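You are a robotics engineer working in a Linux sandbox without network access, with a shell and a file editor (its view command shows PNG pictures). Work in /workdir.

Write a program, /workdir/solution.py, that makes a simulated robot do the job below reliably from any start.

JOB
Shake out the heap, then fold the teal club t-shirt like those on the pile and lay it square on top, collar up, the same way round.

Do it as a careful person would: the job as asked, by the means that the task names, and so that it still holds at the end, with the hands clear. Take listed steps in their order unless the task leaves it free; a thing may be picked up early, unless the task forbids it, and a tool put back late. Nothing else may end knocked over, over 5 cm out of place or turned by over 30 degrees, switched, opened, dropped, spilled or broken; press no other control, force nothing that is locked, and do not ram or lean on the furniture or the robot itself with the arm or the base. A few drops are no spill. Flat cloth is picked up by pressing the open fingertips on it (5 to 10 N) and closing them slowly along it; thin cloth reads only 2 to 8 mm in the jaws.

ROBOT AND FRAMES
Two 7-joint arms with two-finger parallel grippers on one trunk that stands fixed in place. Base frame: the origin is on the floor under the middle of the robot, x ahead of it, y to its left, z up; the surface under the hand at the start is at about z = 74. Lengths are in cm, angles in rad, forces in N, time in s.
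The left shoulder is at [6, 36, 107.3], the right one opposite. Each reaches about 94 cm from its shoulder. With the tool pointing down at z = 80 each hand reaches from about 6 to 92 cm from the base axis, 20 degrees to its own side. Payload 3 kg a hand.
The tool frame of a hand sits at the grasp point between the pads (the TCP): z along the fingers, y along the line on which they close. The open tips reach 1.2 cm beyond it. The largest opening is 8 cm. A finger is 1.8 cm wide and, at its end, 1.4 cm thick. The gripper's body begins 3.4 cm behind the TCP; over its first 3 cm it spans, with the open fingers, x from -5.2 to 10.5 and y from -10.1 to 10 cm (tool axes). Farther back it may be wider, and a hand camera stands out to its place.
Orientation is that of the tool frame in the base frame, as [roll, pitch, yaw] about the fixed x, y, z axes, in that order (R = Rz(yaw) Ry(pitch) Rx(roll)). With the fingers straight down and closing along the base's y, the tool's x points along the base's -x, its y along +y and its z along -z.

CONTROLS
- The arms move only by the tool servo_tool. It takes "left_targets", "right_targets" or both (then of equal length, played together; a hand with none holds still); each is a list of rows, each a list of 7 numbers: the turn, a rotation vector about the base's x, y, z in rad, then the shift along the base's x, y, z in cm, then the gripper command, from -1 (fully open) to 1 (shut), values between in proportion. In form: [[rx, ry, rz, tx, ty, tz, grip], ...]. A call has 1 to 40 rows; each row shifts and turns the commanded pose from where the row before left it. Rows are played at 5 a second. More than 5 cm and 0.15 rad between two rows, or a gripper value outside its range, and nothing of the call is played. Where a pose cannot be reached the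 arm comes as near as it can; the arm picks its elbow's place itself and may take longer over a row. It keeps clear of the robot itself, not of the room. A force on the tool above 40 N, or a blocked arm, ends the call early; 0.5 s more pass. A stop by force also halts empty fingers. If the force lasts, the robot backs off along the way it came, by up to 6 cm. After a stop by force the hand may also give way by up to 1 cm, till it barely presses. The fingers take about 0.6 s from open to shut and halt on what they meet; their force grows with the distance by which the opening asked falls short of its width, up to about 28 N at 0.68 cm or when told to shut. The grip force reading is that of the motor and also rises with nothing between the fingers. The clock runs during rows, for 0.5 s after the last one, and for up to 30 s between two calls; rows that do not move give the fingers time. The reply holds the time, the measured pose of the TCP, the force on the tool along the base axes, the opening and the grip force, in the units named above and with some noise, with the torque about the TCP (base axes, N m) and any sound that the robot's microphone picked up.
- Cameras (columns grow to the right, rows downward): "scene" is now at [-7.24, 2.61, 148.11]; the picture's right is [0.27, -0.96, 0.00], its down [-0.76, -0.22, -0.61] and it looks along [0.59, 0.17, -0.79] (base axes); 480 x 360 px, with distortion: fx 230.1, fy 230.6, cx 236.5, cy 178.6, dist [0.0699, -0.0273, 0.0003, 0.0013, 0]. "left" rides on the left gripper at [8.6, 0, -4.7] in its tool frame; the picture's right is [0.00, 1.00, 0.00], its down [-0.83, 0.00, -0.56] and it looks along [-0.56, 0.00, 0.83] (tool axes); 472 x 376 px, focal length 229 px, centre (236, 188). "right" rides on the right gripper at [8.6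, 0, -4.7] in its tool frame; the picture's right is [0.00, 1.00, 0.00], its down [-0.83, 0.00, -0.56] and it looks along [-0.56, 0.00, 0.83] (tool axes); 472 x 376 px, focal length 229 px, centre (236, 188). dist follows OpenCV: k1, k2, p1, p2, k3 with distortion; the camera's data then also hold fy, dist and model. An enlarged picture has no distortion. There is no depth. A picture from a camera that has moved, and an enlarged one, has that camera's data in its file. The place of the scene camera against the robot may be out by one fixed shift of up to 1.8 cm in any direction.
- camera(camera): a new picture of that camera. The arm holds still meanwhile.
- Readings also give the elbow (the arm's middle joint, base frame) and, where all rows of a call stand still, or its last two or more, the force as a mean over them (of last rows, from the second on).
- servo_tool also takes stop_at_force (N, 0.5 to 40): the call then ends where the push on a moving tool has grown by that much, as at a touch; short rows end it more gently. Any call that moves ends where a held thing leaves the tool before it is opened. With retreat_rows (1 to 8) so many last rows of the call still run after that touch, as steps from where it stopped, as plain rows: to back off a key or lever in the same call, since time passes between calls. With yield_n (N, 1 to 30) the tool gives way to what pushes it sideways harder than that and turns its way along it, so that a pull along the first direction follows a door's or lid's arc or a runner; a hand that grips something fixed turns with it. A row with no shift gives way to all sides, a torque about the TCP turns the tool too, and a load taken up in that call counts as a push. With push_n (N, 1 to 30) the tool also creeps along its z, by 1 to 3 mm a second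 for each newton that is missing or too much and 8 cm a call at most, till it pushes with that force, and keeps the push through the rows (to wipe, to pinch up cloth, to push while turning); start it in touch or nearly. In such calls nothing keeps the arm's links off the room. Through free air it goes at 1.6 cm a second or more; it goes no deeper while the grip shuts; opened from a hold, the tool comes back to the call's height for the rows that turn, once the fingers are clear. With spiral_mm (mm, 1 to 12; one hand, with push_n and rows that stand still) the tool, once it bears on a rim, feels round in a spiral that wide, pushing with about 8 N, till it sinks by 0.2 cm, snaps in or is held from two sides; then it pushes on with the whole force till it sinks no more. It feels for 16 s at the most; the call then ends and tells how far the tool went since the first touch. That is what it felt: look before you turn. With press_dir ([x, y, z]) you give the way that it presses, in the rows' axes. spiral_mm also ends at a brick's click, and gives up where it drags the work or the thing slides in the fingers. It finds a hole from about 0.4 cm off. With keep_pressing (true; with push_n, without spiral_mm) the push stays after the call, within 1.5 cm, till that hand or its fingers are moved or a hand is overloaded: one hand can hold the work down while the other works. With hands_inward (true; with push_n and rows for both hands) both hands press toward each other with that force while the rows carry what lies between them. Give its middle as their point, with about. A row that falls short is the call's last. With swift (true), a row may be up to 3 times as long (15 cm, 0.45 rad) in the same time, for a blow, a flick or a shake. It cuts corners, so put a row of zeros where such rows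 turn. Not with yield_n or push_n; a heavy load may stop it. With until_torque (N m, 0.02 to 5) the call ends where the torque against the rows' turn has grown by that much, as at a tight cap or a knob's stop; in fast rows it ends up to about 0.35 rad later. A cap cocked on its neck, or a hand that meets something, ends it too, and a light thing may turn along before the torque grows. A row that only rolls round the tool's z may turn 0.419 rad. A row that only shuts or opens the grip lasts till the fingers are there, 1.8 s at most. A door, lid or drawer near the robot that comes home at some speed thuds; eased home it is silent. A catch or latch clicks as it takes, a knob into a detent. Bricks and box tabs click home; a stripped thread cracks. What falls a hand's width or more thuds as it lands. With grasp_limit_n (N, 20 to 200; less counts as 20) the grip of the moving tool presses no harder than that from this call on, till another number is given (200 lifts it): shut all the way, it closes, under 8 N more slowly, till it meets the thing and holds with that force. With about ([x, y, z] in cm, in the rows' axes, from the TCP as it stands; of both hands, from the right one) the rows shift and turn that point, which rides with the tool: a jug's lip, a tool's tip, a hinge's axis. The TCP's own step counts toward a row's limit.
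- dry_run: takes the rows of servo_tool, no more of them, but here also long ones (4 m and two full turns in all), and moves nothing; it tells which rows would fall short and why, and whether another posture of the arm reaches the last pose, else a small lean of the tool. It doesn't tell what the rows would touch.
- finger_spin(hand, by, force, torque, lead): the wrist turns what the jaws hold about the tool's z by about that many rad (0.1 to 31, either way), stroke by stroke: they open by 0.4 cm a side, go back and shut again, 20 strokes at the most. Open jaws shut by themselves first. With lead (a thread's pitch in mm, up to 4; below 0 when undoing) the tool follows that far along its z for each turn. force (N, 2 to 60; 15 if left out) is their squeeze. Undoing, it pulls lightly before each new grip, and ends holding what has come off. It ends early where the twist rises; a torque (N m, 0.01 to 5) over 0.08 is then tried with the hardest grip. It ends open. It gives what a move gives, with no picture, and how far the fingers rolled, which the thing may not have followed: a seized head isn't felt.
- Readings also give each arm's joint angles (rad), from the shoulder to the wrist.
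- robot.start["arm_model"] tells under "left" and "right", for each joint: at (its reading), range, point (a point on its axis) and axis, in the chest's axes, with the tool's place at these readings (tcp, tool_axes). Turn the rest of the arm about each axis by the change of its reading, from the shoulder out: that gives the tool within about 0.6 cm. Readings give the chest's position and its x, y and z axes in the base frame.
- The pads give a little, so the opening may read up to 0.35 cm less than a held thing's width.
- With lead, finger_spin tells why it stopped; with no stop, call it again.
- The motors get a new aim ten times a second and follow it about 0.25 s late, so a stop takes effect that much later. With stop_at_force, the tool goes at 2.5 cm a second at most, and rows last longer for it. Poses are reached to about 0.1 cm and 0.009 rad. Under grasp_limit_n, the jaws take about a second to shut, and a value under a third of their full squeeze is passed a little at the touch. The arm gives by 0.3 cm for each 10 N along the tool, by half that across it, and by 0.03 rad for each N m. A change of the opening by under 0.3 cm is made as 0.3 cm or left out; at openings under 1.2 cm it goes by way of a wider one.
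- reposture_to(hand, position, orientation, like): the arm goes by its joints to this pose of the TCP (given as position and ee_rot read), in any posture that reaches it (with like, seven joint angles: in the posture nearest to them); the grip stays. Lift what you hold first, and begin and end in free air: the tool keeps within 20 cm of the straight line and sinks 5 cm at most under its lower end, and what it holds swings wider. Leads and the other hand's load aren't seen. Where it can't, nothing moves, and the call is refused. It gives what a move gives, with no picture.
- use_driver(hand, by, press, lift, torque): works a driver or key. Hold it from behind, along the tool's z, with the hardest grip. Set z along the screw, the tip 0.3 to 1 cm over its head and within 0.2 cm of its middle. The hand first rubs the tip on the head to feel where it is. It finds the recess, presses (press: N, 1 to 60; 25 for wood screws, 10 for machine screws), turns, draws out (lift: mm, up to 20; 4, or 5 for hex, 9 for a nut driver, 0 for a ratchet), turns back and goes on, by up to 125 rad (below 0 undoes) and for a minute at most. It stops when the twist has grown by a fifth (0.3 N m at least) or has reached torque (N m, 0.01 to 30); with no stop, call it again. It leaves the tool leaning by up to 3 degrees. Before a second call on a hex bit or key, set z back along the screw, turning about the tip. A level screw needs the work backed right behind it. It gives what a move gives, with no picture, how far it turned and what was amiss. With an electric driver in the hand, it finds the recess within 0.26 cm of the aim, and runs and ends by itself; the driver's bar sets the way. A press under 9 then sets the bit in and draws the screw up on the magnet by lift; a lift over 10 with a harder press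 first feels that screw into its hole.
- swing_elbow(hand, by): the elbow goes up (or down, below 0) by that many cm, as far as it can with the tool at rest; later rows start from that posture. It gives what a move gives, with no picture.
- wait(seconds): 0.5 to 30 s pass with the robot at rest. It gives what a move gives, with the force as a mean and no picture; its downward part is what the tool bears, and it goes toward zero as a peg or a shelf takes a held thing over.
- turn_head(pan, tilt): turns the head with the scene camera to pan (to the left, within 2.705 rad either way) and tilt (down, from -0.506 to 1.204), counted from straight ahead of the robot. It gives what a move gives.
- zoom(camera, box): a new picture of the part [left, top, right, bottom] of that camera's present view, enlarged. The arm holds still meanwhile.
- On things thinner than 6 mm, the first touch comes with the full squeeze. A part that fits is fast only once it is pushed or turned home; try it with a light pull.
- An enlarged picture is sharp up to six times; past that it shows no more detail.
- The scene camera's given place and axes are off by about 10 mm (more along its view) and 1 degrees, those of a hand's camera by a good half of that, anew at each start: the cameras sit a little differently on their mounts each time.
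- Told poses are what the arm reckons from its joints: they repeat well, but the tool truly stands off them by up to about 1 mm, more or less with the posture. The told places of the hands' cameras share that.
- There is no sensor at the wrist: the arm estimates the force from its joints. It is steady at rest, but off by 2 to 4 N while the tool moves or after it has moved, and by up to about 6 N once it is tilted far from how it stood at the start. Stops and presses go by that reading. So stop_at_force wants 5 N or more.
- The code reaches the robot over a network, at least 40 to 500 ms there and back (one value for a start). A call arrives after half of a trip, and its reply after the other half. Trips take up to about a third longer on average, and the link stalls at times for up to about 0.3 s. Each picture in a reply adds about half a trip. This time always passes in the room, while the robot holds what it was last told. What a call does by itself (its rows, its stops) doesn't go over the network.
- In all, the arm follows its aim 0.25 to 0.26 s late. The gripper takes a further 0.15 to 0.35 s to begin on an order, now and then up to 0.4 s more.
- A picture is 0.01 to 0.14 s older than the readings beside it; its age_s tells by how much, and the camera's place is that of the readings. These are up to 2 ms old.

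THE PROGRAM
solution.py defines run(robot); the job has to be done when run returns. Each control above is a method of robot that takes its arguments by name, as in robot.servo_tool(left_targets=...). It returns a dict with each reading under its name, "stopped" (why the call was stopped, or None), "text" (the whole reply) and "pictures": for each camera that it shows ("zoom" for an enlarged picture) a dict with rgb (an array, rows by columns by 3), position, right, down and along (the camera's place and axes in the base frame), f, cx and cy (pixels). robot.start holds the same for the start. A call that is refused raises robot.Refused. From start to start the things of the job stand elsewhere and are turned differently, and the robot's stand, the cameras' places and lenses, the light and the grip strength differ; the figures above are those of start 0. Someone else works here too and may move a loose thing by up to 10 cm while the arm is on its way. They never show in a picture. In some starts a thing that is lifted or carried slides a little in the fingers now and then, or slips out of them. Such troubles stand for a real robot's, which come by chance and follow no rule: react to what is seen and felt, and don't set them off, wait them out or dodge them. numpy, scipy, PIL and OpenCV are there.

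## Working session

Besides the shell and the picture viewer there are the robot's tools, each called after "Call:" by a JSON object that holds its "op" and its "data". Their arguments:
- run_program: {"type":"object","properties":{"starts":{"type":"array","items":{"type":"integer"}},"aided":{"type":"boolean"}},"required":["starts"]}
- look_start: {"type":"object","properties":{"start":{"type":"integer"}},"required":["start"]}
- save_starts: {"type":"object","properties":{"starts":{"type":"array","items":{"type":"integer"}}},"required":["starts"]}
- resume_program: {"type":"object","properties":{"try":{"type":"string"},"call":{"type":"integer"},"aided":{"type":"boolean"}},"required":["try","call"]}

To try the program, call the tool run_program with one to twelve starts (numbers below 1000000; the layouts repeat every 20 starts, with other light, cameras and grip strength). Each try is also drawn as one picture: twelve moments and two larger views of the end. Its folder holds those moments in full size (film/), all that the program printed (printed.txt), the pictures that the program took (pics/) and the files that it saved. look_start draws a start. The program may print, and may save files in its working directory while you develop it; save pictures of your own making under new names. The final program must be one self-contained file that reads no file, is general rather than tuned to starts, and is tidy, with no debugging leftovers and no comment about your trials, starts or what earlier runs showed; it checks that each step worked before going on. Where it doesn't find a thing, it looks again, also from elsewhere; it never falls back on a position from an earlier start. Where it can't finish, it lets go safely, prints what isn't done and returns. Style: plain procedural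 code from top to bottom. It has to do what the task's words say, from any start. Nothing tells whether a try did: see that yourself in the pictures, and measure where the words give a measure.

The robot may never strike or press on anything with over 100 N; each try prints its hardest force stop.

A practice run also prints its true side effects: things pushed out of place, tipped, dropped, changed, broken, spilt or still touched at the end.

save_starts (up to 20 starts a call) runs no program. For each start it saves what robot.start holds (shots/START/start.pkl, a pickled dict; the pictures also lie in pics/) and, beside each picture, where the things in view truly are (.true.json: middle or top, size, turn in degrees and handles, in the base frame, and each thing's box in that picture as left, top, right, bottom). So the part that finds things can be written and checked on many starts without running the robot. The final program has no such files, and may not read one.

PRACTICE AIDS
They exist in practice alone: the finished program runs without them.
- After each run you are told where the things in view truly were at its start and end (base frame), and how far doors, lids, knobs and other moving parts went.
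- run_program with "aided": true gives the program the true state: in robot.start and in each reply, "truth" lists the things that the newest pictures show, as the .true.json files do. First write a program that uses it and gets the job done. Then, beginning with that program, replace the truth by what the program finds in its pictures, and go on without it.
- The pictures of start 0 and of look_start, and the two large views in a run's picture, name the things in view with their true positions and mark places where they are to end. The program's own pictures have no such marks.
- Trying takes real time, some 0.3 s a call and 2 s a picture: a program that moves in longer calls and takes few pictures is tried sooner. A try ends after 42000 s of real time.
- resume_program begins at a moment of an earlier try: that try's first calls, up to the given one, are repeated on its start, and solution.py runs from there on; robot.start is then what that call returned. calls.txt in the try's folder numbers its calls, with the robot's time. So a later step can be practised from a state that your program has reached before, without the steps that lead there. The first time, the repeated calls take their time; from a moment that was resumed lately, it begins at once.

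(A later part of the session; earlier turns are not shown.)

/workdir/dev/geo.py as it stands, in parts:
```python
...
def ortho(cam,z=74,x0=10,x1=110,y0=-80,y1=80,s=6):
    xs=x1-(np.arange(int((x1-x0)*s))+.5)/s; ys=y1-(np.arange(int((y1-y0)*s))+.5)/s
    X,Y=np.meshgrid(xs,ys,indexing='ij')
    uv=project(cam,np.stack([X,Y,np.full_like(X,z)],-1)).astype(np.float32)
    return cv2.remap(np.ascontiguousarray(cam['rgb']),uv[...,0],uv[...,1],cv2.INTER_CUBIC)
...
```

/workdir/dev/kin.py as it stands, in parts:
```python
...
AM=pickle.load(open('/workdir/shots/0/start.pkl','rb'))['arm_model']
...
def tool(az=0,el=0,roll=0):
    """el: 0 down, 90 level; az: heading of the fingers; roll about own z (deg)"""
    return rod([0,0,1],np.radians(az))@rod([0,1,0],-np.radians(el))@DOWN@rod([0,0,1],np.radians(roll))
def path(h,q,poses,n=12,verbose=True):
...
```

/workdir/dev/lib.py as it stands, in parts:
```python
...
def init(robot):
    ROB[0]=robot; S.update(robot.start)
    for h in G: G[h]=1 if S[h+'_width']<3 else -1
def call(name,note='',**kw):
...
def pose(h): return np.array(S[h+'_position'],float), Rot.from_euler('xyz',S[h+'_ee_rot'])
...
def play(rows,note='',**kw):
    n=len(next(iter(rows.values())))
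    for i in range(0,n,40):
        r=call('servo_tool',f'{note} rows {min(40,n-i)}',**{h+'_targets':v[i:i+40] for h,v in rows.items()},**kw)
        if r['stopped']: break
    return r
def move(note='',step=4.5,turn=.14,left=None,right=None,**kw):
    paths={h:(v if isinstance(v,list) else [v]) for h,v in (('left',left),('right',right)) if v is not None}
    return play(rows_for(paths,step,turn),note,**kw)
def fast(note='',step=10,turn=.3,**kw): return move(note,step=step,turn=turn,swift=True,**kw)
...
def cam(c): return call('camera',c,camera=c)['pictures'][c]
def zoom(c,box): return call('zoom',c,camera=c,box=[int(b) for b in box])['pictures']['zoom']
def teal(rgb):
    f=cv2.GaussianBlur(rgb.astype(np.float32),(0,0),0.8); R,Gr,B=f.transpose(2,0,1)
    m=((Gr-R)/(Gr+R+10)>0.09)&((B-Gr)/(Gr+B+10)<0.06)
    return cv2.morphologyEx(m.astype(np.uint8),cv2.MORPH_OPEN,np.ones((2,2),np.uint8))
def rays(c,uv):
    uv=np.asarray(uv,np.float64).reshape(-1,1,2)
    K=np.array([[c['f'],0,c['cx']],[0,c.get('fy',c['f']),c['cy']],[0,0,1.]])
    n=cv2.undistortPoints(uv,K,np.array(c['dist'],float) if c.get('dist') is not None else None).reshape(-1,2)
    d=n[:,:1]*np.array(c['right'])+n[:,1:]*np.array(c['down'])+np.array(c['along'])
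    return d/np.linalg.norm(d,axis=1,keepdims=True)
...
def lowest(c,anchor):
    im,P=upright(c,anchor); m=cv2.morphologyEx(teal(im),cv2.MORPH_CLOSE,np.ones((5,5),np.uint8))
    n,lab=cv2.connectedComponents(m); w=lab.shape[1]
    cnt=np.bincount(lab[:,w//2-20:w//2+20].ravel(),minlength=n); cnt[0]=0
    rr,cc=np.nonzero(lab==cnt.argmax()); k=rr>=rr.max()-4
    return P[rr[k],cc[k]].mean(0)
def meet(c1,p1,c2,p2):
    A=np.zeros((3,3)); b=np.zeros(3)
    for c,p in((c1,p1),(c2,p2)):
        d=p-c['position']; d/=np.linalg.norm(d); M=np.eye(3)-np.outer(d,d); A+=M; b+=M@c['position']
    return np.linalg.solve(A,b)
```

Call:
{"op": "run_program", "data": {"starts": [0,9,0,9]}}

```text
start 0: the program ran to its end; ended at 17 s after 10 calls; force stops 0; side effects: none; picture: runs/004_start0/film.png
truly, at the start (base frame, cm): teal club t-shirt middle [47.5, 8.2, 78.4], its own corners (two of the hem, then the upper outer ends) [[56.7, 9.8, 74.3], [46.6, 6.2, 74.2], [54.3, 21.4, 75.2], [54.9, 2.9, 74.1]], the middle of its top edge [36.3, 10.3, 74.4], 12% lying open; folded club t-shirt middle [51.4, -33.0, 76.9], turned -84.0 degrees; folded club t-shirt middle [52.3, -33.4, 74.9], turned -85.0 degrees; yellow cloth middle [79.0, -33.2, 76.6], its own corners [[76.8, -33.4, 74.1], [83.3, -43.1, 75.6], [84.5, -24.4, 76.0], [79.5, -19.3, 74.2]], 21% lying open
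truly, at the end (base frame, cm): teal club t-shirt middle [47.5, 8.2, 78.4], its own corners (two of the hem, then the upper outer ends) [[56.7, 9.8, 74.3], [46.6, 6.2, 74.2], [54.3, 21.4, 75.2], [54.9, 2.9, 74.1]], the middle of its top edge [36.3, 10.3, 74.4], 12% lying open
8.01 F [0.6, -0.8, -1.1] elb [  8.  33. 140.] q [ 0.26 -0.17  0.29  2.31  0.06  0.99  0.17]
     r [ 48. -30. 115.] w 8.01 F [-0.2, 0.0, -0.7] elb [ -6. -42. 137.] q [ 0.3  -0.67 -0.22  2.63  0.22  0.74 -0.74]
[2] servo_tool hang rows 8 real 2 t 4.7 
     l [ 45.   5. 175.] w 8.01 F [1.1, -1.2, -1.6] elb [  5.  35. 140.] q [ 0.38 -0.26  0.21  1.3   0.22  0.54 -0.13]
     r [ 48. -22. 110.] w 8.01 F [0.7, 0.3, -1.4] elb [  7. -65. 123.] q [ 1.31 -1.11 -1.32  2.7   0.9   0.61 -2.13]
[3] camera scene real 1 t 4.7 
[4] servo_tool reach rows 7 real 3 t 7.8 
     l [ 45.    5.1 175. ] w 8.01 F [0.4, -1.2, -0.8] elb [  5.  35. 140.] q [ 0.38 -0.26  0.21  1.3   0.22  0.53 -0.14]
     r [ 48.    4.9 105. ] w 8.01 F [-1.7, 1.2, -0.9] elb [ 34. -53. 103.] q [ 2.34 -1.73 -1.49  2.51  0.48 -0.35 -2.1 ]
[5] servo_tool swap rows 11 real 4 t 10.2 stopped in row 6 (left hand): the arm was blocked (forearm on something outside); the commanded pose is now the measured one
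     l [ 45.1  16.  165.1] w 8.01 F [0.1, -1.1, -1.6] elb [ -3.  41. 138.] q [ 0.46 -0.59 -0.03  1.78  0.6   0.57 -0.57]
     r [ 46.6  -4.8 114.8] w 8.01 F [-1.6, -0.5, -1.7] elb [ 27. -61. 111.] q [ 2.02 -1.52 -1.27  2.73  0.48 -0.35 -1.76]
[6] servo_tool swap2 rows 14 real 2 t 12.1 stopped in row 3 (left hand): the arm was blocked (forearm on something outside); the commanded pose is now the measured one
     l [ 45.5  16.  162. ] w 8.01 F [0.4, -2.7, -0.5] elb [ -4.  42. 138.] q [ 0.47 -0.62 -0.03  1.88  0.67  0.54 -0.66]
     r [ 46.4  -4.8 118.1] w 8.01 F [-2.9, 0.4, 0.4] elb [ 27. -60. 114.] q [ 2.02 -1.45 -1.19  2.72  0.49 -0.38 -1.67]
[7] camera scene real 1 t 12.1 
[8] servo_tool reach rows 15 real 2 t 14.5 stopped in row 6 (left hand): the arm was blocked; the commanded pose is now the measured one
     l [ 46.8  10.  144. ] w 8.01 F [1.8, -0.4, -1.5] elb [ -5.  43. 137.] q [ 0.57 -0.66  0.02  2.26  1.29  0.32 -1.31]
     r [ 46.4  -4.8 118.1] w 8.01 F [-1.9, -0.6, -0.7] elb [ 27. -60. 114.] q [ 2.02 -1.45 -1.19  2.72  0.49 -0.38 -1.67]
[9] servo_tool stretch rows 19 real 2 t 16.3 stopped in row 2 (left hand): the arm was blocked (forearm on something outside); the commanded pose is now the measured one
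     l [ 47.1  10.1 142.6] w 8.01 F [0.9, -1.0, -1.0] elb [ -5.  42. 137.] q [ 0.52 -0.65  0.05  2.28  1.35  0.35 -1.35]
     r [ 46.6  -5.7 119.6] w 8.01 F [-0.8, 1.3, -1.7] elb [ 25. -61. 116.] q [ 1.99 -1.4  -1.15  2.72  0.5  -0.38 -1.61]
[10] camera scene real 1 t 16.3 
end 1798977670.1271498

start 9: the program ran to its end; ended at 17 s after 10 calls; force stops 0; side effects: none; picture: runs/004_start9/film.png
truly, at the start (base frame, cm): teal club t-shirt middle [48.5, -0.2, 78.4], its own corners (two of the hem, then the upper outer ends) [[57.9, -0.5, 74.3], [47.2, -1.9, 74.2], [57.9, 11.3, 75.2], [54.6, -6.9, 74.1]], the middle of its top edge [38.0, 4.2, 74.4], 12% lying open; folded club t-shirt middle [44.4, -34.1, 76.9], turned -95.0 degrees; folded club t-shirt middle [45.0, -34.4, 74.9], turned -96.0 degrees; yellow cloth middle [70.6, -47.2, 76.6], its own corners [[68.4, -47.0, 74.1], [72.8, -57.8, 75.6], [77.9, -39.7, 76.0], [74.0, -33.7, 74.2]], 21% lying open
truly, at the end (base frame, cm): teal club t-shirt middle [48.5, -0.2, 78.4], its own corners (two of the hem, then the upper outer ends) [[57.9, -0.5, 74.3], [47.2, -1.9, 74.2], [57.9, 11.3, 75.2], [54.6, -6.9, 74.1]], the middle of its top edge [38.0, 4.2, 74.4], 12% lying open
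ol ready rows 7 real 2 t 2.0 
     l [ 47.  10. 105.] w 8.0 F [1.9, -0.2, 1.4] elb [  8.  33. 140.] q [ 0.3  -0.17  0.26  2.31  0.04  0.99  0.18]
     r [ 47.9 -29.9 115. ] w 8.0 F [0.4, -0.8, 1.3] elb [ -6. -41. 137.] q [ 0.28 -0.67 -0.2   2.64  0.25  0.74 -0.75]
[2] servo_tool hang rows 8 real 2 t 4.5 
     l [ 45.   5. 175.] w 8.0 F [0.8, 0.4, 2.5] elb [  5.  35. 140.] q [ 0.42 -0.26  0.18  1.3   0.21  0.53 -0.13]
     r [ 48.1 -22.1 110. ] w 8.0 F [0.2, -0.5, 1.3] elb [  7. -64. 124.] q [ 1.3  -1.06 -1.31  2.68  0.94  0.65 -2.15]
[3] camera scene real 1 t 4.5 
[4] servo_tool reach rows 7 real 2 t 6.8 
     l [ 44.9   4.9 175. ] w 8.0 F [1.0, 0.2, 4.7] elb [  5.  35. 140.] q [ 0.42 -0.26  0.18  1.3   0.21  0.53 -0.13]
     r [ 47.9   5.  104.9] w 8.0 F [1.3, -2.4, 2.7] elb [ 32. -52. 120.] q [ 2.31 -1.18 -1.53  2.27  2.03  0.22 -3.27]
[5] servo_tool swap rows 11 real 2 t 9.8 stopped in row 7 (left hand): the arm was blocked (forearm on something outside); the commanded pose is now the measured one
     l [ 45.1  18.7 163.1] w 8.0 F [-0.5, -0.3, 3.6] elb [ -4.  44. 137.] q [ 0.57 -0.65 -0.13  1.86  0.54  0.58 -0.59]
     r [ 46.3  -6.9 117. ] w 8.0 F [1.4, -1.1, 1.3] elb [ 21. -61. 122.] q [ 1.86 -1.2  -1.12  2.46  2.12  0.02 -3.11]
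[6] servo_tool swap2 rows 13 real 3 t 12.9 stopped in row 2 (left hand): the arm was blocked (forearm on something outside); the commanded pose is now the measured one
     l [ 45.4  18.7 161.2] w 8.0 F [1.4, 0.7, 4.4] elb [ -5.  44. 137.] q [ 0.55 -0.66 -0.12  1.91  0.6   0.57 -0.65]
     r [ 46.2  -6.8 119. ] w 8.0 F [-0.6, -1.7, 2.7] elb [  6. -49. 137.] q [ 1.18 -0.6  -0.65  2.58  1.96  0.64 -2.46]
[7] camera scene real 1 t 12.9 
[8] servo_tool reach rows 15 real 2 t 15.3 stopped in row 6 (left hand): the arm was blocked; the commanded pose is now the measured one
     l [ 46.8  12.  143.8] w 8.0 F [1.4, 0.7, 3.4] elb [ -5.  45. 137.] q [ 0.65 -0.7  -0.07  2.3   1.16  0.32 -1.24]
     r [ 46.2  -6.9 119. ] w 8.0 F [-0.5, -2.1, 1.9] elb [  6. -49. 137.] q [ 1.17 -0.6  -0.65  2.58  1.96  0.64 -2.46]
[9] servo_tool stretch rows 18 real 1 t 17.1 stopped in row 2 (left hand): the arm was blocked; the commanded pose is now the measured one
     l [ 46.9  12.3 143.6] w 8.0 F [1.0, 1.0, 4.3] elb [ -5.  44. 137.] q [ 0.59 -0.69 -0.03  2.3   1.21  0.35 -1.27]
     r [ 46.2  -7.  119.4] w 8.0 F [1.0, -0.9, 2.1] elb [  6. -49. 137.] q [ 1.16 -0.61 -0.64  2.58  1.96  0.61 -2.45]
[10] camera scene real 1 t 17.1 
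end 1798977667.6810734
```

```bash
cd /workdir; ls runs; grep -h -E 'begin|end' runs/00[4-9]*/printed.txt; cat runs/004*/printed.txt
```

```text
002_start1
003_start0
004_start0
004_start9
begin 1798977650.8814142
end 1798977670.1271498
begin 1798977650.8762627
end 1798977667.6810734
begin 1798977650.8814142
[1] servo_tool ready rows 7 real 2 t 2.3 
     l [ 46.9  10.  105. ] w 8.01 F [0.6, -0.8, -1.1] elb [  8.  33. 140.] q [ 0.26 -0.17  0.29  2.31  0.06  0.99  0.17]
     r [ 48. -30. 115.] w 8.01 F [-0.2, 0.0, -0.7] elb [ -6. -42. 137.] q [ 0.3  -0.67 -0.22  2.63  0.22  0.74 -0.74]
[2] servo_tool hang rows 8 real 2 t 4.7 
     l [ 45.   5. 175.] w 8.01 F [1.1, -1.2, -1.6] elb [  5.  35. 140.] q [ 0.38 -0.26  0.21  1.3   0.22  0.54 -0.13]
     r [ 48. -22. 110.] w 8.01 F [0.7, 0.3, -1.4] elb [  7. -65. 123.] q [ 1.31 -1.11 -1.32  2.7   0.9   0.61 -2.13]
[3] camera scene real 1 t 4.7 
[4] servo_tool reach rows 7 real 3 t 7.8 
     l [ 45.    5.1 175. ] w 8.01 F [0.4, -1.2, -0.8] elb [  5.  35. 140.] q [ 0.38 -0.26  0.21  1.3   0.22  0.53 -0.14]
     r [ 48.    4.9 105. ] w 8.01 F [-1.7, 1.2, -0.9] elb [ 34. -53. 103.] q [ 2.34 -1.73 -1.49  2.51  0.48 -0.35 -2.1 ]
[5] servo_tool swap rows 11 real 4 t 10.2 stopped in row 6 (left hand): the arm was blocked (forearm on something outside); the commanded pose is now the measured one
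     l [ 45.1  16.  165.1] w 8.01 F [0.1, -1.1, -1.6] elb [ -3.  41. 138.] q [ 0.46 -0.59 -0.03  1.78  0.6   0.57 -0.57]
     r [ 46.6  -4.8 114.8] w 8.01 F [-1.6, -0.5, -1.7] elb [ 27. -61. 111.] q [ 2.02 -1.52 -1.27  2.73  0.48 -0.35 -1.76]
[6] servo_tool swap2 rows 14 real 2 t 12.1 stopped in row 3 (left hand): the arm was blocked (forearm on something outside); the commanded pose is now the measured one
     l [ 45.5  16.  162. ] w 8.01 F [0.4, -2.7, -0.5] elb [ -4.  42. 138.] q [ 0.47 -0.62 -0.03  1.88  0.67  0.54 -0.66]
     r [ 46.4  -4.8 118.1] w 8.01 F [-2.9, 0.4, 0.4] elb [ 27. -60. 114.] q [ 2.02 -1.45 -1.19  2.72  0.49 -0.38 -1.67]
[7] camera scene real 1 t 12.1 
[8] servo_tool reach rows 15 real 2 t 14.5 stopped in row 6 (left hand): the arm was blocked; the commanded pose is now the measured one
     l [ 46.8  10.  144. ] w 8.01 F [1.8, -0.4, -1.5] elb [ -5.  43. 137.] q [ 0.57 -0.66  0.02  2.26  1.29  0.32 -1.31]
     r [ 46.4  -4.8 118.1] w 8.01 F [-1.9, -0.6, -0.7] elb [ 27. -60. 114.] q [ 2.02 -1.45 -1.19  2.72  0.49 -0.38 -1.67]
[9] servo_tool stretch rows 19 real 2 t 16.3 stopped in row 2 (left hand): the arm was blocked (forearm on something outside); the commanded pose is now the measured one
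     l [ 47.1  10.1 142.6] w 8.01 F [0.9, -1.0, -1.0] elb [ -5.  42. 137.] q [ 0.52 -0.65  0.05  2.28  1.35  0.35 -1.35]
     r [ 46.6  -5.7 119.6] w 8.01 F [-0.8, 1.3, -1.7] elb [ 25. -61. 116.] q [ 1.99 -1.4  -1.15  2.72  0.5  -0.38 -1.61]
[10] camera scene real 1 t 16.3 
end 1798977670.1271498
begin 1798977650.8762627
[1] servo_tool ready rows 7 real 2 t 2.0 
     l [ 47.  10. 105.] w 8.0 F [1.9, -0.2, 1.4] elb [  8.  33. 140.] q [ 0.3  -0.17  0.26  2.31  0.04  0.99  0.18]
     r [ 47.9 -29.9 115. ] w 8.0 F [0.4, -0.8, 1.3] elb [ -6. -41. 137.] q [ 0.28 -0.67 -0.2   2.64  0.25  0.74 -0.75]
[2] servo_tool hang rows 8 real 2 t 4.5 
     l [ 45.   5. 175.] w 8.0 F [0.8, 0.4, 2.5] elb [  5.  35. 140.] q [ 0.42 -0.26  0.18  1.3   0.21  0.53 -0.13]
     r [ 48.1 -22.1 110. ] w 8.0 F [0.2, -0.5, 1.3] elb [  7. -64. 124.] q [ 1.3  -1.06 -1.31  2.68  0.94  0.65 -2.15]
[3] camera scene real 1 t 4.5 
[4] servo_tool reach rows 7 real 2 t 6.8 
     l [ 44.9   4.9 175. ] w 8.0 F [1.0, 0.2, 4.7] elb [  5.  35. 140.] q [ 0.42 -0.26  0.18  1.3   0.21  0.53 -0.13]
     r [ 47.9   5.  104.9] w 8.0 F [1.3, -2.4, 2.7] elb [ 32. -52. 120.] q [ 2.31 -1.18 -1.53  2.27  2.03  0.22 -3.27]
[5] servo_tool swap rows 11 real 2 t 9.8 stopped in row 7 (left hand): the arm was blocked (forearm on something outside); the commanded pose is now the measured one
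     l [ 45.1  18.7 163.1] w 8.0 F [-0.5, -0.3, 3.6] elb [ -4.  44. 137.] q [ 0.57 -0.65 -0.13  1.86  0.54  0.58 -0.59]
     r [ 46.3  -6.9 117. ] w 8.0 F [1.4, -1.1, 1.3] elb [ 21. -61. 122.] q [ 1.86 -1.2  -1.12  2.46  2.12  0.02 -3.11]
[6] servo_tool swap2 rows 13 real 3 t 12.9 stopped in row 2 (left hand): the arm was blocked (forearm on something outside); the commanded pose is now the measured one
     l [ 45.4  18.7 161.2] w 8.0 F [1.4, 0.7, 4.4] elb [ -5.  44. 137.] q [ 0.55 -0.66 -0.12  1.91  0.6   0.57 -0.65]
     r [ 46.2  -6.8 119. ] w 8.0 F [-0.6, -1.7, 2.7] elb [  6. -49. 137.] q [ 1.18 -0.6  -0.65  2.58  1.96  0.64 -2.46]
[7] camera scene real 1 t 12.9 
[8] servo_tool reach rows 15 real 2 t 15.3 stopped in row 6 (left hand): the arm was blocked; the commanded pose is now the measured one
     l [ 46.8  12.  143.8] w 8.0 F [1.4, 0.7, 3.4] elb [ -5.  45. 137.] q [ 0.65 -0.7  -0.07  2.3   1.16  0.32 -1.24]
     r [ 46.2  -6.9 119. ] w 8.0 F [-0.5, -2.1, 1.9] elb [  6. -49. 137.] q [ 1.17 -0.6  -0.65  2.58  1.96  0.64 -2.46]
[9] servo_tool stretch rows 18 real 1 t 17.1 stopped in row 2 (left hand): the arm was blocked; the commanded pose is now the measured one
     l [ 46.9  12.3 143.6] w 8.0 F [1.0, 1.0, 4.3] elb [ -5.  44. 137.] q [ 0.59 -0.69 -0.03  2.3   1.21  0.35 -1.27]
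     r [ 46.2  -7.  119.4] w 8.0 F [1.0, -0.9, 2.1] elb [  6. -49. 137.] q [ 1.16 -0.61 -0.64  2.58  1.96  0.61 -2.45]
[10] camera scene real 1 t 17.1 
end 1798977667.6810734
```

View /workdir/runs/004_start0/film.png

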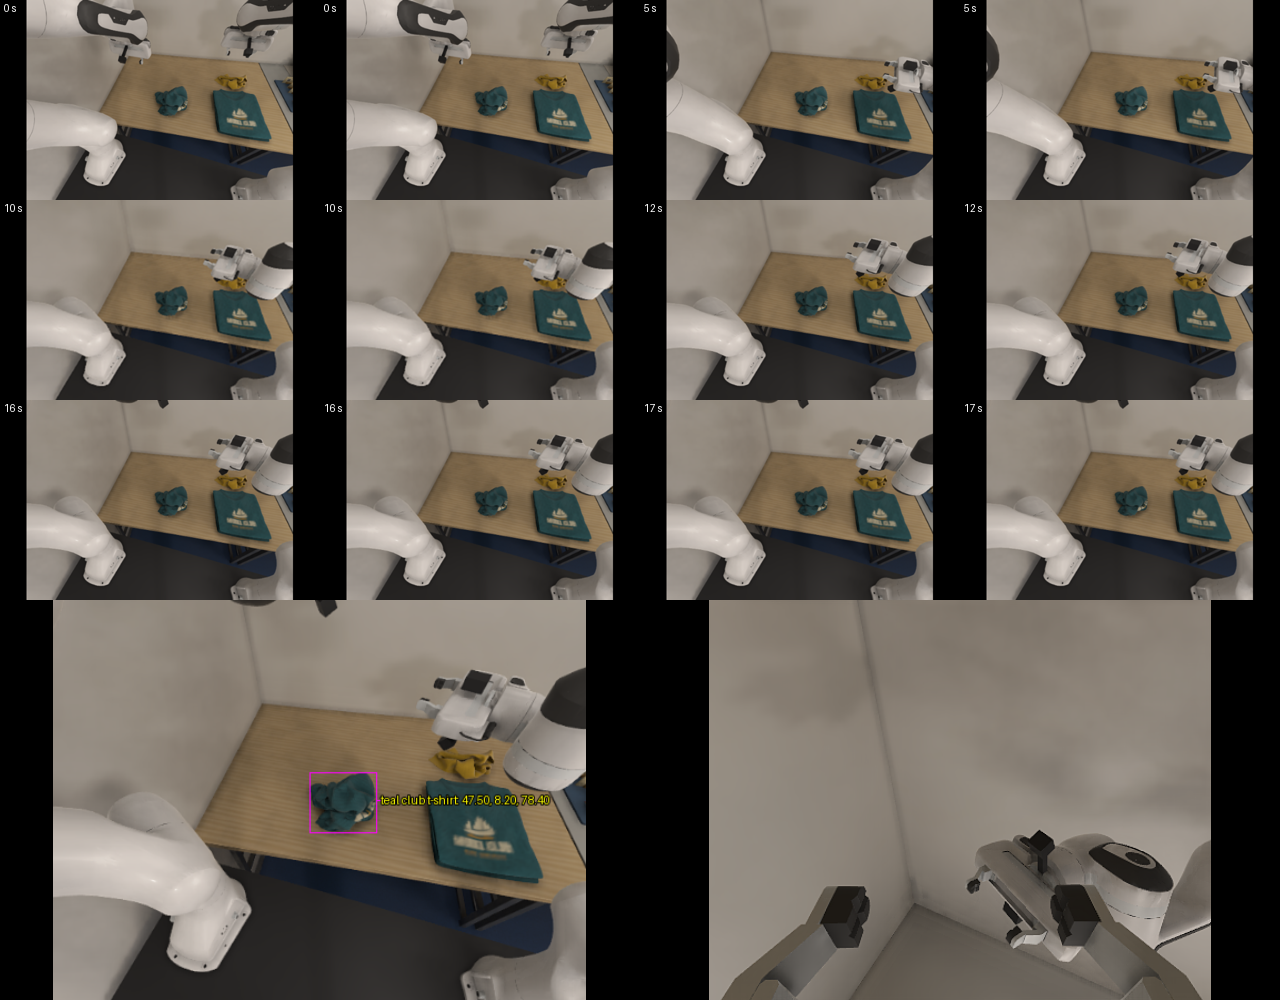

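```bash
cd /workdir/dev; python3 -c "
from kin import *
q0=AM['left']['at']
path('left',q0,[([47,10,100],tool(-30)),([47,10,79],tool(-30)),([55,5,130],tool(-32,20)),([52,3,165],tool(-35,65)),([58,15,135],tool(-22,30)),([58,25,105],tool(-10,0)),([50,28,76],tool(0,0)),([60,30,135],tool(-8,25)),([45,30,80],tool(0,0))])
q0=AM['right']['at']
path('right',q0,[([52,-25,110],tool(90,10)),([52,-22,112],tool(95,60)),([52,-18,115],tool(95,90)),([52,3,110],tool(95,90)),([54,-12,140],tool(70,75)),([48,-5,172],tool(40,85)),([46,15,170],tool(52,90)),([50,-15,125],tool(30,45)),([60,-50,135],tool(0,25))])
"
```

```text
left [ 47  10 100] err 0.1 end 0.0 q [ 0.29 -0.1   0.27  2.38  0.03  0.86  0.02] elbow [ 10.  32. 140.] wrist [ 39.  15. 121.] ymax 38
left [47 10 79] err 0.1 end 0.1 q [ 0.34  0.4   0.19  2.42 -0.22  0.34  0.2 ] elbow [ 24.  28. 133.] wrist [ 40.  16. 100.] ymax 37
left [ 55   5 130] err 0.0 end 0.0 q [ 0.25 -0.14  0.29  1.75  0.05  1.18 -0.03] elbow [  9.  33. 140.] wrist [ 42.  13. 146.] ymax 37
left [ 52   3 165] err 0.0 end 0.0 q [ 0.26 -0.11  0.32  1.16  0.06  0.95 -0.02] elbow [  9.  32. 140.] wrist [ 34.  16. 166.] ymax 38
left [ 58  15 135] err 0.0 end 0.0 q [ 0.16 -0.27  0.18  1.82  0.07  1.06 -0.05] elbow [  5.  35. 140.] wrist [ 41.  21. 149.] ymax 38
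left [ 58  25 105] err 0.1 end 0.0 q [ 0.08 -0.03  0.13  2.16  0.    1.01  0.03] elbow [ 13.  34. 139.] wrist [ 49.  27. 126.] ymax 37
left [50 28 76] err 0.0 end 0.0 q [ 0.11  0.42  0.05  2.53 -0.1   0.2   0.26] elbow [ 26.  33. 133.] wrist [41. 30. 97.] ymax 36
left [ 60  30 135] err 0.0 end 0.0 q [ 0.04 -0.27  0.06  1.79  0.04  1.18 -0.05] elbow [  6.  36. 140.] wrist [ 43.  32. 150.] ymax 36
left [45 30 80] err 0.0 end 0.0 q [ 0.03  0.21  0.1   2.72 -0.1   0.21  0.22] elbow [ 21.  35. 137.] wrist [ 36.  32. 101.] ymax 36
right [ 52 -25 110] err 0.1 end 0.1 q [ 0.25 -0.26 -0.07  2.3   0.17  1.08 -1.47] elbow [  6. -37. 140.] wrist [ 43. -29. 130.] ymax 38
right [ 52 -22 112] err 0.0 end 0.0 q [ 0.33 -0.17 -0.36  2.3   1.01  1.36 -2.1 ] elbow [  9. -38. 140.] wrist [ 46. -38. 126.] ymax 38
right [ 52 -18 115] err 0.0 end 0.0 q [ 0.35 -0.06 -0.43  2.32  1.45  1.68 -2.28] elbow [ 13. -37. 139.] wrist [ 47. -39. 121.] ymax 39
right [ 52   3 110] err 0.1 end 0.1 q [ 0.59  0.13 -0.19  2.22  1.81  1.37 -2.37] elbow [ 17. -31. 138.] wrist [ 48. -18. 116.] ymax 37
right [ 54 -12 140] err 0.0 end 0.0 q [ 0.45 -0.42 -0.15  2.07  1.24  0.91 -1.47] elbow [  2. -40. 139.] wrist [ 39. -28. 145.] ymax 42
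right [ 48  -5 172] err 0.0 end 0.0 q [ 0.04 -0.27  0.43  1.31  0.44  0.61 -0.28] elbow [  5. -33. 140.] wrist [ 30. -17. 165.] ymax 42
right [ 46  15 170] err 0.1 end 0.0 q [ 0.26  0.21  0.81  0.96 -0.34  0.46  0.16] elbow [ 16. -27. 137.] wrist [ 34.  -2. 161.] ymax 36
right [ 50 -15 125] err 0.0 end 0.0 q [ 0.02 -0.64  0.38  2.47  0.59  0.55 -0.5 ] elbow [ -7. -33. 137.] wrist [ 30. -21. 134.] ymax 37
right [ 60 -50 135] err 0.0 end 0.0 q [-0.43 -0.21  0.11  1.73  0.16  1.21 -0.33] elbow [  8. -36. 140.] wrist [ 44. -47. 150.] ymax 50
```

```bash
cd /workdir; cat >> dev/lib.py <<'E'
def ontable(c,uv,z=74.5):
    d=rays(c,uv); return np.array(c['position'])+d*((z-c['position'][2])/d[:,2])[:,None]
def shake(h,n=2,a=10):
    z=[0,0,0,0,0,0,G[h]]
    rows=[]
    for i in range(n): rows+=[[0,0,0,0,0,-a,G[h]],z,[0,0,0,0,0,a,G[h]],z]
    return play({h:rows},'shake',swift=True)
def pinch(hs,w=4.0,push=7):
    g0=1-w/4
    rows=[[0,0,0,0,0,0,g0]]*3+[[0,0,0,0,0,0,float(g)] for g in np.linspace(g0,1,5)[1:]]
    for h in hs: G[h]=1
    return play({h:rows for h in hs},'pinch',push_n=push)
E
cat > solution.py <<'E'
import sys; sys.path.insert(0,'/workdir/dev')
from lib import *
import geo
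def run(robot):
    init(robot); print('begin',time.time())
    heap=[t for t in robot.start['truth'] if 'teal' in t['name']][0]['centre']
    call('turn_head',pan=0.05,tilt=0.62)
    move('ready',left=[([heap[0],heap[1],100],tool(-30)),([heap[0],heap[1],95],tool(-30))],right=[([52,-25,110],tool(90,10)),([52,-25,112],tool(95,80))])
    move('grab',left=[([heap[0],heap[1],81],None),([heap[0],heap[1],80.9],None,1),([heap[0],heap[1],80.8],None,1),([heap[0],heap[1],80.7],None,1)])
    fast('hang',left=[([55,5,130],tool(-32,20)),([52,3,162],tool(-35,60))],right=([52,-24,112],tool(95,90)))
    shake('left')
    cs=cam('scene'); cr=cam('right'); a=pose('left')[0]
    p1=lowest(cs,a); p2=lowest(cr,a); tip=meet(cs,p1,cr,p2); print('tip',p1,p2,tip)
    tip[2]=p2[2]
    t=tip+[0,0.5,2.0]
    move('reach',right=[(t+[1,-12,0],None),(t,None),(t+[0,.1,0],None,1),(t+[0,.2,0],None,1),(t+[0,.3,0],None,1)])
    cam('right')
    fast('swap',step=8,left=[([58,15,135],tool(-22,30)),([58,17,133],None,-1),([58,19,131],None,-1),([58,20,130],None,-1),([58,32,115],tool(-5,10))],
         right=[([54,-12,135],tool(70,75)),([54,-12,140],None),([54,-12,145],None),([52,-12,150],tool(60,80)),([48,-5,175],tool(40,90))])
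    shake('right')
    cs=cam('scene'); a=pose('right')[0]; tip=lowest(cs,a); print('tip',tip); L=a[2]-tip[2]
    zoom('scene',[140,0,380,180]); zoom('scene',[140,130,380,310])
    z0=min(172,74+L-2)
    fast('trail',step=8,right=[([47,15,z0+2],tool(52,85)),([48,15,z0-8],None),([52,-15,z0-40],tool(30,45))],left=[(None,None),(None,None),([50,30,105],tool(0,0))])
    cs=cam('scene'); cl=cam('left')
    im=geo.ortho(cs,74.5,20,100,-12,50,4); m=teal(im); m=cv2.morphologyEx(m,cv2.MORPH_OPEN,np.ones((3,3),np.uint8))
    n,lab,st,_=cv2.connectedComponentsWithStats(m); rr,cc=np.nonzero(lab==1+st[1:,4].argmax())
    P=np.c_[100-(rr+.5)/4,50-(cc+.5)/4]; a=pose('right')[0][:2]; d=P@np.array([-.1,1]); e=P[d>d.max()-.7].mean(0)
    u=P[np.linalg.norm(P-e,axis=1)<5].mean(0)-e; u/=np.linalg.norm(u); g=e+1.8*u; print('end',e,u)
    move('down',left=[([*g,85],tool(0,0),0.0),([*g,75.9],None)])
    cam('left')
    pinch(['left'])
    cam('left')
    D=L-4
    fast('stretch',step=8,left=[([56,25,105],tool(0,10)),([60,30,138],tool(-8,25))],right=[([56,-25,130],tool(15,35)),([60,30-D+6,138],tool(0,25))])
    cam('scene')
    move('taut',step=2,right=([60,30-D-3,138],None))
    cam('scene'); zoom('scene',[60,0,300,180]); zoom('scene',[240,0,480,180]); zoom('scene',[140,100,380,280])
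    print('end',time.time())
E
python3 -c "import solution"
```

```text
(no output)
```

Call:
{"op": "run_program", "data": {"starts": [0,1,2,3], "aided": true}}

```text
start 0: the program ran to its end; ended at 42 s after 28 calls; force stops 0; side effects: club tee is still touched; picture: runs/005_start0/film.png
truly, at the start (base frame, cm): teal club t-shirt middle [47.5, 8.2, 78.4], its own corners (two of the hem, then the upper outer ends) [[56.7, 9.8, 74.3], [46.6, 6.2, 74.2], [54.3, 21.4, 75.2], [54.9, 2.9, 74.1]], the middle of its top edge [36.3, 10.3, 74.4], 12% lying open; folded club t-shirt middle [51.4, -33.0, 76.9], turned -84.0 degrees; folded club t-shirt middle [52.3, -33.4, 74.9], turned -85.0 degrees; yellow cloth middle [79.0, -33.2, 76.6], its own corners [[76.8, -33.4, 74.1], [83.3, -43.1, 75.6], [84.5, -24.4, 76.0], [79.5, -19.3, 74.2]], 21% lying open
truly, at the end (base frame, cm): teal club t-shirt middle [61.5, -3.2, 131.2], its own corners (two of the hem, then the upper outer ends) [[64.8, 13.2, 116.9], [62.2, 31.0, 121.8], [63.8, 1.7, 108.4], [61.4, -37.9, 130.1]], the middle of its top edge [61.6, -28.7, 127.6], 15% lying open
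 camera left real 3 t 31.9 
     TRUE [[49.9, 13.0, 74.2], [42.3, 16.9, 74.1], [43.2, 10.8, 74.1], [51.2, -16.8, 95.6]] neck [53.4, -14.8, 88.7] open 0.21 top 105.4
[20] servo_tool pinch rows 7 real 62 t 35.5 
     l [46.2 20.2 76.1] w 0.44 F [2.1, -1.8, 6.5] elb [ 25.  31. 133.] q [ 0.23  0.4   0.1   2.58 -0.23  0.16  0.55]
     r [ 51.9 -15.  102. ] w 0.42 F [-0.2, -0.6, -0.6] elb [ 10. -33. 140.] q [ 0.66 -0.11 -0.05  2.43  2.06 -0.07 -2.01]
     TRUE [[49.8, 13.2, 74.2], [42.3, 17.4, 74.1], [43.1, 10.8, 74.1], [51.2, -16.7, 95.6]] neck [53.5, -14.7, 88.7] open 0.2 top 105.4
[21] camera left real 3 t 35.5 
     TRUE [[49.8, 13.2, 74.2], [42.3, 17.4, 74.1], [43.1, 10.8, 74.1], [51.2, -16.7, 95.6]] neck [53.5, -14.7, 88.7] open 0.2 top 105.4
[22] servo_tool stretch rows 9 real 57 t 39.3 
     l [ 59.7  29.8 137.8] w 0.44 F [-0.9, -7.0, -2.3] elb [  7.  36. 140.] q [ 0.06 -0.24  0.04  1.68  0.02  1.28 -0.04]
     r [ 60.  -29.9 138.2] w 0.44 F [-0.4, 6.3, -2.4] elb [  6. -33. 140.] q [-0.3  -0.25  0.35  1.67  0.06  1.27  0.06]
     TRUE [[67.0, 19.1, 114.1], [62.2, 31.7, 121.8], [66.0, 6.0, 103.7], [60.6, -32.1, 130.3]] neck [62.5, -24.5, 124.6] open 0.17 top 142.3
[23] camera scene real 3 t 39.3 
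     TRUE [[66.3, 19.1, 113.9], [61.8, 31.2, 121.7], [66.1, 5.9, 103.5], [60.6, -32.1, 130.3]] neck [62.2, -24.5, 124.5] open 0.16 top 142.2
[24] servo_tool taut rows 5 real 27 t 41.1 
     l [ 59.6  28.7 137.8] w 0.48 F [0.1, -29.2, -2.6] elb [  6.  36. 140.] q [ 0.07 -0.24  0.05  1.69  0.04  1.26 -0.04]
     r [ 60.  -37.8 138. ] w 0.59 F [-2.2, 29.6, -1.3] elb [  6. -34. 140.] q [-0.33 -0.26  0.23  1.69  0.11  1.27 -0.12]
     TRUE [[65.1, 13.2, 116.9], [62.2, 30.8, 121.7], [63.7, 1.7, 108.4], [61.4, -37.9, 130.1]] neck [61.7, -28.7, 127.6] open 0.15 top 142.1
[25] camera scene real 2 t 41.1 
     TRUE [[64.9, 13.2, 116.9], [62.3, 31.4, 121.9], [64.2, 1.7, 108.4], [61.3, -37.9, 130.1]] neck [61.5, -28.6, 127.6] open 0.15 top 142.1
[26] zoom scene real 3 t 41.1 
     TRUE [[64.8, 13.2, 116.9], [62.2, 31.0, 121.7], [64.3, 1.5, 108.3], [61.4, -37.9, 130.1]] neck [61.7, -28.7, 127.6] open 0.15 top 142.1
[27] zoom scene real 3 t 41.1 
     TRUE [[64.8, 13.2, 116.8], [62.2, 31.1, 121.8], [64.0, 1.6, 108.3], [61.3, -37.9, 130.1]] neck [61.6, -28.7, 127.6] open 0.15 top 142.1
[28] zoom scene real 3 t 41.1 
     TRUE [[64.8, 13.2, 116.9], [62.2, 31.2, 121.8], [63.8, 1.7, 108.3], [61.4, -37.9, 130.1]] neck [61.6, -28.7, 127.6] open 0.15 top 142.1
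end 1798978466.7332208

start 1: the program ran to its end; ended at 42 s after 28 calls; force stops 0; side effects: club tee is still touched; picture: runs/005_start1/film.png
truly, at the start (base frame, cm): teal club t-shirt middle [42.7, 11.7, 78.4], its own corners (two of the hem, then the upper outer ends) [[33.3, 10.8, 74.3], [43.7, 13.6, 74.2], [34.8, -0.9, 75.2], [35.7, 17.6, 74.1]], the middle of its top edge [53.6, 8.7, 74.4], 12% lying open; folded club t-shirt middle [44.1, -32.3, 76.9], turned -89.0 degrees; folded club t-shirt middle [44.9, -32.7, 74.9], turned -90.0 degrees
truly, at the end (base frame, cm): teal club t-shirt middle [60.9, 28.8, 113.1], its own corners (two of the hem, then the upper outer ends) [[53.6, 31.2, 92.9], [63.6, 37.1, 80.0], [61.9, 21.5, 92.4], [62.2, 35.0, 126.1]], the middle of its top edge [66.1, 30.4, 118.3], 8% lying open
0.4, 24.6, 74.2] open 0.12 top 84.0
[19] camera left real 3 t 31.6 
     TRUE [[52.6, 12.6, 74.2], [57.4, 17.8, 74.2], [63.2, 11.1, 74.1], [48.0, 23.1, 74.1]] neck [60.4, 24.6, 74.2] open 0.12 top 84.0
[20] servo_tool pinch rows 7 real 66 t 34.3 
     l [55.  28.9 76.8] w 0.87 F [2.2, -3.5, 7.5] elb [ 28.  34. 132.] q [ 0.06  0.47  0.07  2.38 -0.09  0.29  0.2 ]
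     r [ 47.2   9.8 174.2] w 0.0 F [-0.5, -0.8, -1.0] elb [ 19. -22. 134.] q [ 0.68  0.39  0.38  0.4  -0.26  0.86  0.04]
     TRUE [[52.6, 12.6, 74.2], [57.4, 17.9, 74.2], [63.2, 11.1, 74.1], [47.9, 23.6, 74.1]] neck [60.5, 24.6, 74.2] open 0.12 top 83.9
[21] camera left real 4 t 34.3 
     TRUE [[52.6, 12.6, 74.2], [57.4, 17.9, 74.2], [63.2, 11.1, 74.1], [47.9, 23.6, 74.1]] neck [60.5, 24.6, 74.2] open 0.12 top 83.9
[22] servo_tool stretch rows 13 real 104 t 39.5 
     l [ 59.9  30.3 137.7] w 0.78 F [-1.2, -1.1, -1.7] elb [  6.  36. 140.] q [ 0.09 -0.24  0.01  1.69  0.01  1.26 -0.03]
     r [ 60.  -62.2 138. ] w 0.0 F [-2.2, 0.9, -0.9] elb [ 12. -40. 139.] q [-0.11 -0.02 -0.4   1.43  0.21  1.35 -0.52]
     TRUE [[53.7, 31.6, 93.0], [64.0, 37.1, 80.0], [61.4, 20.7, 92.6], [62.3, 35.1, 126.2]] neck [66.2, 30.0, 118.3] open 0.09 top 139.5
[23] camera scene real 2 t 39.5 
     TRUE [[53.7, 32.4, 93.0], [63.8, 38.0, 80.2], [62.1, 21.6, 92.4], [62.2, 35.1, 126.2]] neck [66.2, 30.5, 118.3] open 0.08 top 139.5
[24] servo_tool taut rows 5 real 16 t 41.4 
     l [ 59.9  30.3 137.7] w 0.78 F [0.7, 0.5, -1.2] elb [  6.  36. 140.] q [ 0.09 -0.24  0.01  1.69  0.01  1.26 -0.03]
     r [ 60.  -71.4 138. ] w 0.0 F [-0.4, 0.8, 1.5] elb [ 18. -43. 137.] q [-0.26  0.2  -0.49  1.16  0.39  1.48 -0.7 ]
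     TRUE [[53.4, 31.0, 92.9], [63.3, 37.1, 80.0], [61.9, 21.4, 92.5], [62.2, 35.0, 126.1]] neck [66.1, 30.4, 118.3] open 0.08 top 139.4
[25] camera scene real 2 t 41.4 
     TRUE [[53.4, 30.8, 93.0], [63.5, 36.5, 79.9], [61.7, 21.2, 92.5], [62.2, 35.0, 126.1]] neck [66.1, 30.3, 118.2] open 0.08 top 139.4
[26] zoom scene real 2 t 41.4 
     TRUE [[53.5, 30.8, 92.9], [63.6, 36.5, 79.9], [61.5, 21.0, 92.5], [62.2, 35.0, 126.1]] neck [66.1, 30.1, 118.2] open 0.08 top 139.4
[27] zoom scene real 2 t 41.4 
     TRUE [[53.6, 30.9, 92.9], [63.8, 36.5, 79.9], [61.6, 21.0, 92.5], [62.2, 35.0, 126.1]] neck [66.1, 30.2, 118.2] open 0.08 top 139.4
[28] zoom scene real 2 t 41.4 
     TRUE [[53.6, 31.1, 92.9], [63.7, 36.9, 80.0], [61.9, 21.3, 92.5], [62.2, 35.0, 126.1]] neck [66.1, 30.3, 118.3] open 0.08 top 139.4
end 1798978358.1355484

start 2: the program ran to its end; ended at 53 s after 28 calls; force stops 0; side effects: club tee is still touched; picture: runs/005_start2/film.png
truly, at the start (base frame, cm): teal club t-shirt middle [47.2, 9.4, 78.4], its own corners (two of the hem, then the upper outer ends) [[56.4, 11.0, 74.3], [46.3, 7.4, 74.2], [54.0, 22.5, 75.2], [54.6, 4.1, 74.1]], the middle of its top edge [36.0, 11.5, 74.4], 12% lying open; folded club t-shirt middle [51.0, -31.9, 76.9], turned -84.0 degrees; folded club t-shirt middle [51.9, -32.2, 74.9], turned -85.0 degrees; yellow cloth middle [78.6, -32.1, 76.6], its own corners [[76.4, -32.3, 74.1], [82.9, -42.0, 75.6], [84.2, -23.3, 76.0], [79.1, -18.2, 74.2]], 21% lying open
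truly, at the end (base frame, cm): teal club t-shirt middle [60.8, 33.5, 104.0], its own corners (two of the hem, then the upper outer ends) [[68.0, 39.7, 90.5], [68.7, 28.8, 116.1], [52.5, 35.2, 103.2], [64.3, 43.7, 78.0]], the middle of its top edge [54.9, 29.3, 85.3], 9% lying open
, 74.1], [53.1, 9.5, 74.1], [52.1, -9.4, 75.8]] neck [51.6, -14.0, 84.6] open 0.22 top 98.1
[20] servo_tool pinch rows 7 real 34 t 45.4 
     l [43.9 27.  76. ] w 0.25 F [-1.1, -4.1, 4.9] elb [ 24.  33. 134.] q [ 0.12  0.35  0.06  2.7  -0.22  0.08  0.39]
     r [ 51.9 -15.   98.4] w 0.22 F [-1.3, 0.0, -1.7] elb [ 12. -32. 139.] q [-0.14 -0.04  0.68  2.39  2.46  0.01 -2.43]
     TRUE [[48.2, 13.2, 74.2], [47.7, 15.0, 74.1], [53.1, 9.5, 74.1], [51.8, -9.2, 75.8]] neck [51.3, -13.8, 84.6] open 0.22 top 98.1
[21] camera left real 4 t 45.4 
     TRUE [[48.2, 13.2, 74.2], [47.7, 15.0, 74.1], [53.1, 9.5, 74.1], [51.8, -9.2, 75.8]] neck [51.3, -13.9, 84.6] open 0.22 top 98.1
[22] servo_tool stretch rows 10 real 42 t 49.2 
     l [ 59.9  30.1 137.9] w 0.25 F [0.0, -4.4, -2.9] elb [  7.  35. 140.] q [ 0.02 -0.24  0.07  1.68  0.04  1.27 -0.05]
     r [ 60.  -26.2 138. ] w 0.26 F [0.0, 2.5, -0.6] elb [  7. -30. 139.] q [-0.65 -0.3   0.7   1.65  0.17  1.28  0.05]
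     TRUE [[63.2, 20.0, 91.8], [69.9, 31.9, 116.2], [57.5, 15.1, 109.5], [67.4, -23.0, 113.1]] neck [57.3, -17.9, 128.1] open 0.17 top 137.8
[23] camera scene real 3 t 49.2 
     TRUE [[62.5, 19.9, 91.9], [68.9, 30.9, 115.7], [56.7, 15.2, 109.4], [62.1, -23.0, 112.4]] neck [57.1, -17.9, 128.0] open 0.15 top 137.8
[24] servo_tool taut rows 5 real 15 t 51.5 stopped in row 5 (right hand): the held thing left the tool; the commanded pose is now the measured one
     l [ 59.9  30.2 137.7] w 0.25 F [-1.2, -1.4, -2.1] elb [  7.  35. 140.] q [ 0.02 -0.24  0.07  1.68  0.04  1.27 -0.05]
     r [ 60.  -35.3 138. ] w 0.0 F [1.3, 1.6, -0.5] elb [  7. -31. 140.] q [-0.66 -0.3   0.54  1.69  0.2   1.28 -0.13]
     TRUE [[64.7, 42.1, 90.9], [71.0, 33.3, 116.9], [60.4, 49.8, 110.2], [65.5, 20.5, 98.3]] neck [57.0, 25.6, 99.5] open 0.13 top 137.6
[25] camera scene real 4 t 51.5 
     TRUE [[69.0, 55.6, 97.9], [69.8, 35.4, 117.2], [55.6, 48.6, 108.1], [65.0, 56.6, 88.5]] neck [51.3, 37.0, 88.8] open 0.15 top 137.6
[26] zoom scene real 4 t 51.5 
     TRUE [[66.6, 31.2, 89.3], [68.4, 25.5, 116.5], [51.5, 27.6, 103.1], [61.4, 32.4, 76.1]] neck [53.6, 19.3, 86.6] open 0.09 top 137.6
[27] zoom scene real 4 t 51.5 
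     TRUE [[64.2, 29.0, 89.1], [69.0, 27.9, 116.0], [52.4, 28.8, 103.0], [59.5, 25.7, 76.0]] neck [53.8, 13.0, 88.2] open 0.11 top 137.6
[28] zoom scene real 4 t 51.5 
     TRUE [[65.9, 42.2, 90.9], [69.6, 32.1, 116.2], [52.0, 36.0, 103.4], [61.7, 45.3, 78.3]] neck [53.3, 29.0, 85.4] open 0.1 top 137.6
end 1798978489.167583

start 3: the program ran to its end; ended at 45 s after 28 calls; force stops 0; side effects: club tee is still touched; picture: runs/005_start3/film.png
truly, at the start (base frame, cm): teal club t-shirt middle [43.0, 15.6, 78.4], its own corners (two of the hem, then the upper outer ends) [[33.8, 13.8, 74.3], [43.8, 17.5, 74.2], [36.3, 2.3, 75.2], [35.5, 20.7, 74.1]], the middle of its top edge [54.2, 13.6, 74.4], 12% lying open; folded club t-shirt middle [49.4, -29.4, 76.9], turned -81.0 degrees; yellow cloth middle [77.2, -29.7, 76.6], its own corners [[75.0, -30.0, 74.1], [81.6, -39.5, 75.6], [82.6, -20.8, 76.0], [77.4, -15.8, 74.2]], 21% lying open; folded club t-shirt middle [50.1, -29.6, 74.9], turned -83.0 degrees
truly, at the end (base frame, cm): teal club t-shirt middle [61.3, -40.0, 96.3], its own corners (two of the hem, then the upper outer ends) [[54.9, -37.5, 83.5], [54.6, -13.3, 78.0], [60.5, -25.8, 78.0], [62.1, -49.3, 137.1]], the middle of its top edge [61.5, -51.5, 99.2], 17% lying open
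 camera left real 2 t 31.6 
     TRUE [[46.5, 10.0, 74.9], [50.0, 22.3, 74.1], [50.9, 21.6, 74.1], [54.0, -13.9, 112.3]] neck [49.7, -12.2, 75.2] open 0.22 top 113.7
[20] servo_tool pinch rows 7 real 105 t 38.9 
     l [50.9 26.8 75.5] w 0.13 F [-0.7, -2.5, 8.0] elb [ 27.  35. 132.] q [-0.03  0.46  0.17  2.48 -0.31  0.22  0.42]
     r [ 52.  -14.9 112.3] w 0.23 F [-0.9, 1.4, 0.9] elb [ -0. -34. 139.] q [ 0.13 -0.41  0.39  2.62  0.87  0.17 -0.77]
     TRUE [[46.6, 10.2, 74.9], [50.0, 24.2, 74.1], [51.3, 22.4, 74.1], [54.0, -13.9, 112.3]] neck [49.6, -12.1, 75.2] open 0.22 top 113.7
[21] camera left real 2 t 38.9 
     TRUE [[46.6, 10.2, 74.9], [50.0, 24.2, 74.1], [51.3, 22.4, 74.1], [54.0, -13.9, 112.3]] neck [49.6, -12.1, 75.2] open 0.22 top 113.7
[22] servo_tool stretch rows 9 real 42 t 42.2 
     l [ 59.9  30.1 137.6] w 0.0 F [-1.4, 0.5, -2.6] elb [  6.  35. 140.] q [-0.12 -0.24  0.18  1.69  0.07  1.26 -0.07]
     r [ 60.  -40.2 138. ] w 0.23 F [1.6, 0.0, -0.8] elb [  7. -33. 140.] q [-0.52 -0.26  0.35  1.68  0.16  1.28 -0.17]
     TRUE [[53.9, -26.7, 84.0], [57.2, -10.1, 74.2], [59.3, -14.8, 78.0], [62.0, -40.2, 137.2]] neck [61.1, -41.4, 99.2] open 0.16 top 139.0
[23] camera scene real 2 t 42.2 
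     TRUE [[53.9, -26.7, 84.0], [57.2, -10.1, 74.2], [59.3, -14.8, 78.0], [62.0, -40.3, 137.2]] neck [60.6, -41.6, 99.2] open 0.16 top 139.0
[24] servo_tool taut rows 5 real 20 t 44.0 
     l [ 59.9  30.1 137.6] w 0.0 F [-1.2, -0.4, -2.0] elb [  6.  35. 140.] q [-0.12 -0.24  0.18  1.69  0.07  1.26 -0.07]
     r [ 60.  -49.3 138. ] w 0.23 F [-0.1, 0.2, -0.2] elb [  8. -35. 140.] q [-0.55 -0.19  0.23  1.62  0.18  1.29 -0.33]
     TRUE [[54.8, -37.2, 83.6], [54.6, -13.0, 78.0], [60.5, -25.5, 78.0], [62.1, -49.3, 137.1]] neck [61.3, -51.8, 99.2] open 0.17 top 139.0
[25] camera scene real 2 t 44.0 
     TRUE [[54.9, -37.6, 83.5], [54.6, -13.3, 78.0], [60.5, -25.8, 78.0], [62.1, -49.3, 137.2]] neck [61.1, -52.1, 99.3] open 0.17 top 139.0
[26] zoom scene real 2 t 44.0 
     TRUE [[54.9, -37.5, 83.5], [54.6, -13.3, 78.0], [60.5, -25.8, 78.0], [62.1, -49.3, 137.1]] neck [60.9, -51.9, 99.3] open 0.17 top 139.0
[27] zoom scene real 2 t 44.0 
     TRUE [[54.9, -37.5, 83.4], [54.6, -13.3, 78.0], [60.5, -25.8, 78.0], [62.1, -49.3, 137.1]] neck [61.3, -51.5, 99.3] open 0.17 top 139.0
[28] zoom scene real 3 t 44.0 
     TRUE [[54.9, -37.5, 83.4], [54.6, -13.3, 78.0], [60.5, -25.8, 78.0], [62.1, -49.3, 137.1]] neck [61.5, -51.5, 99.3] open 0.17 top 139.0
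end 1798978400.0682123
```

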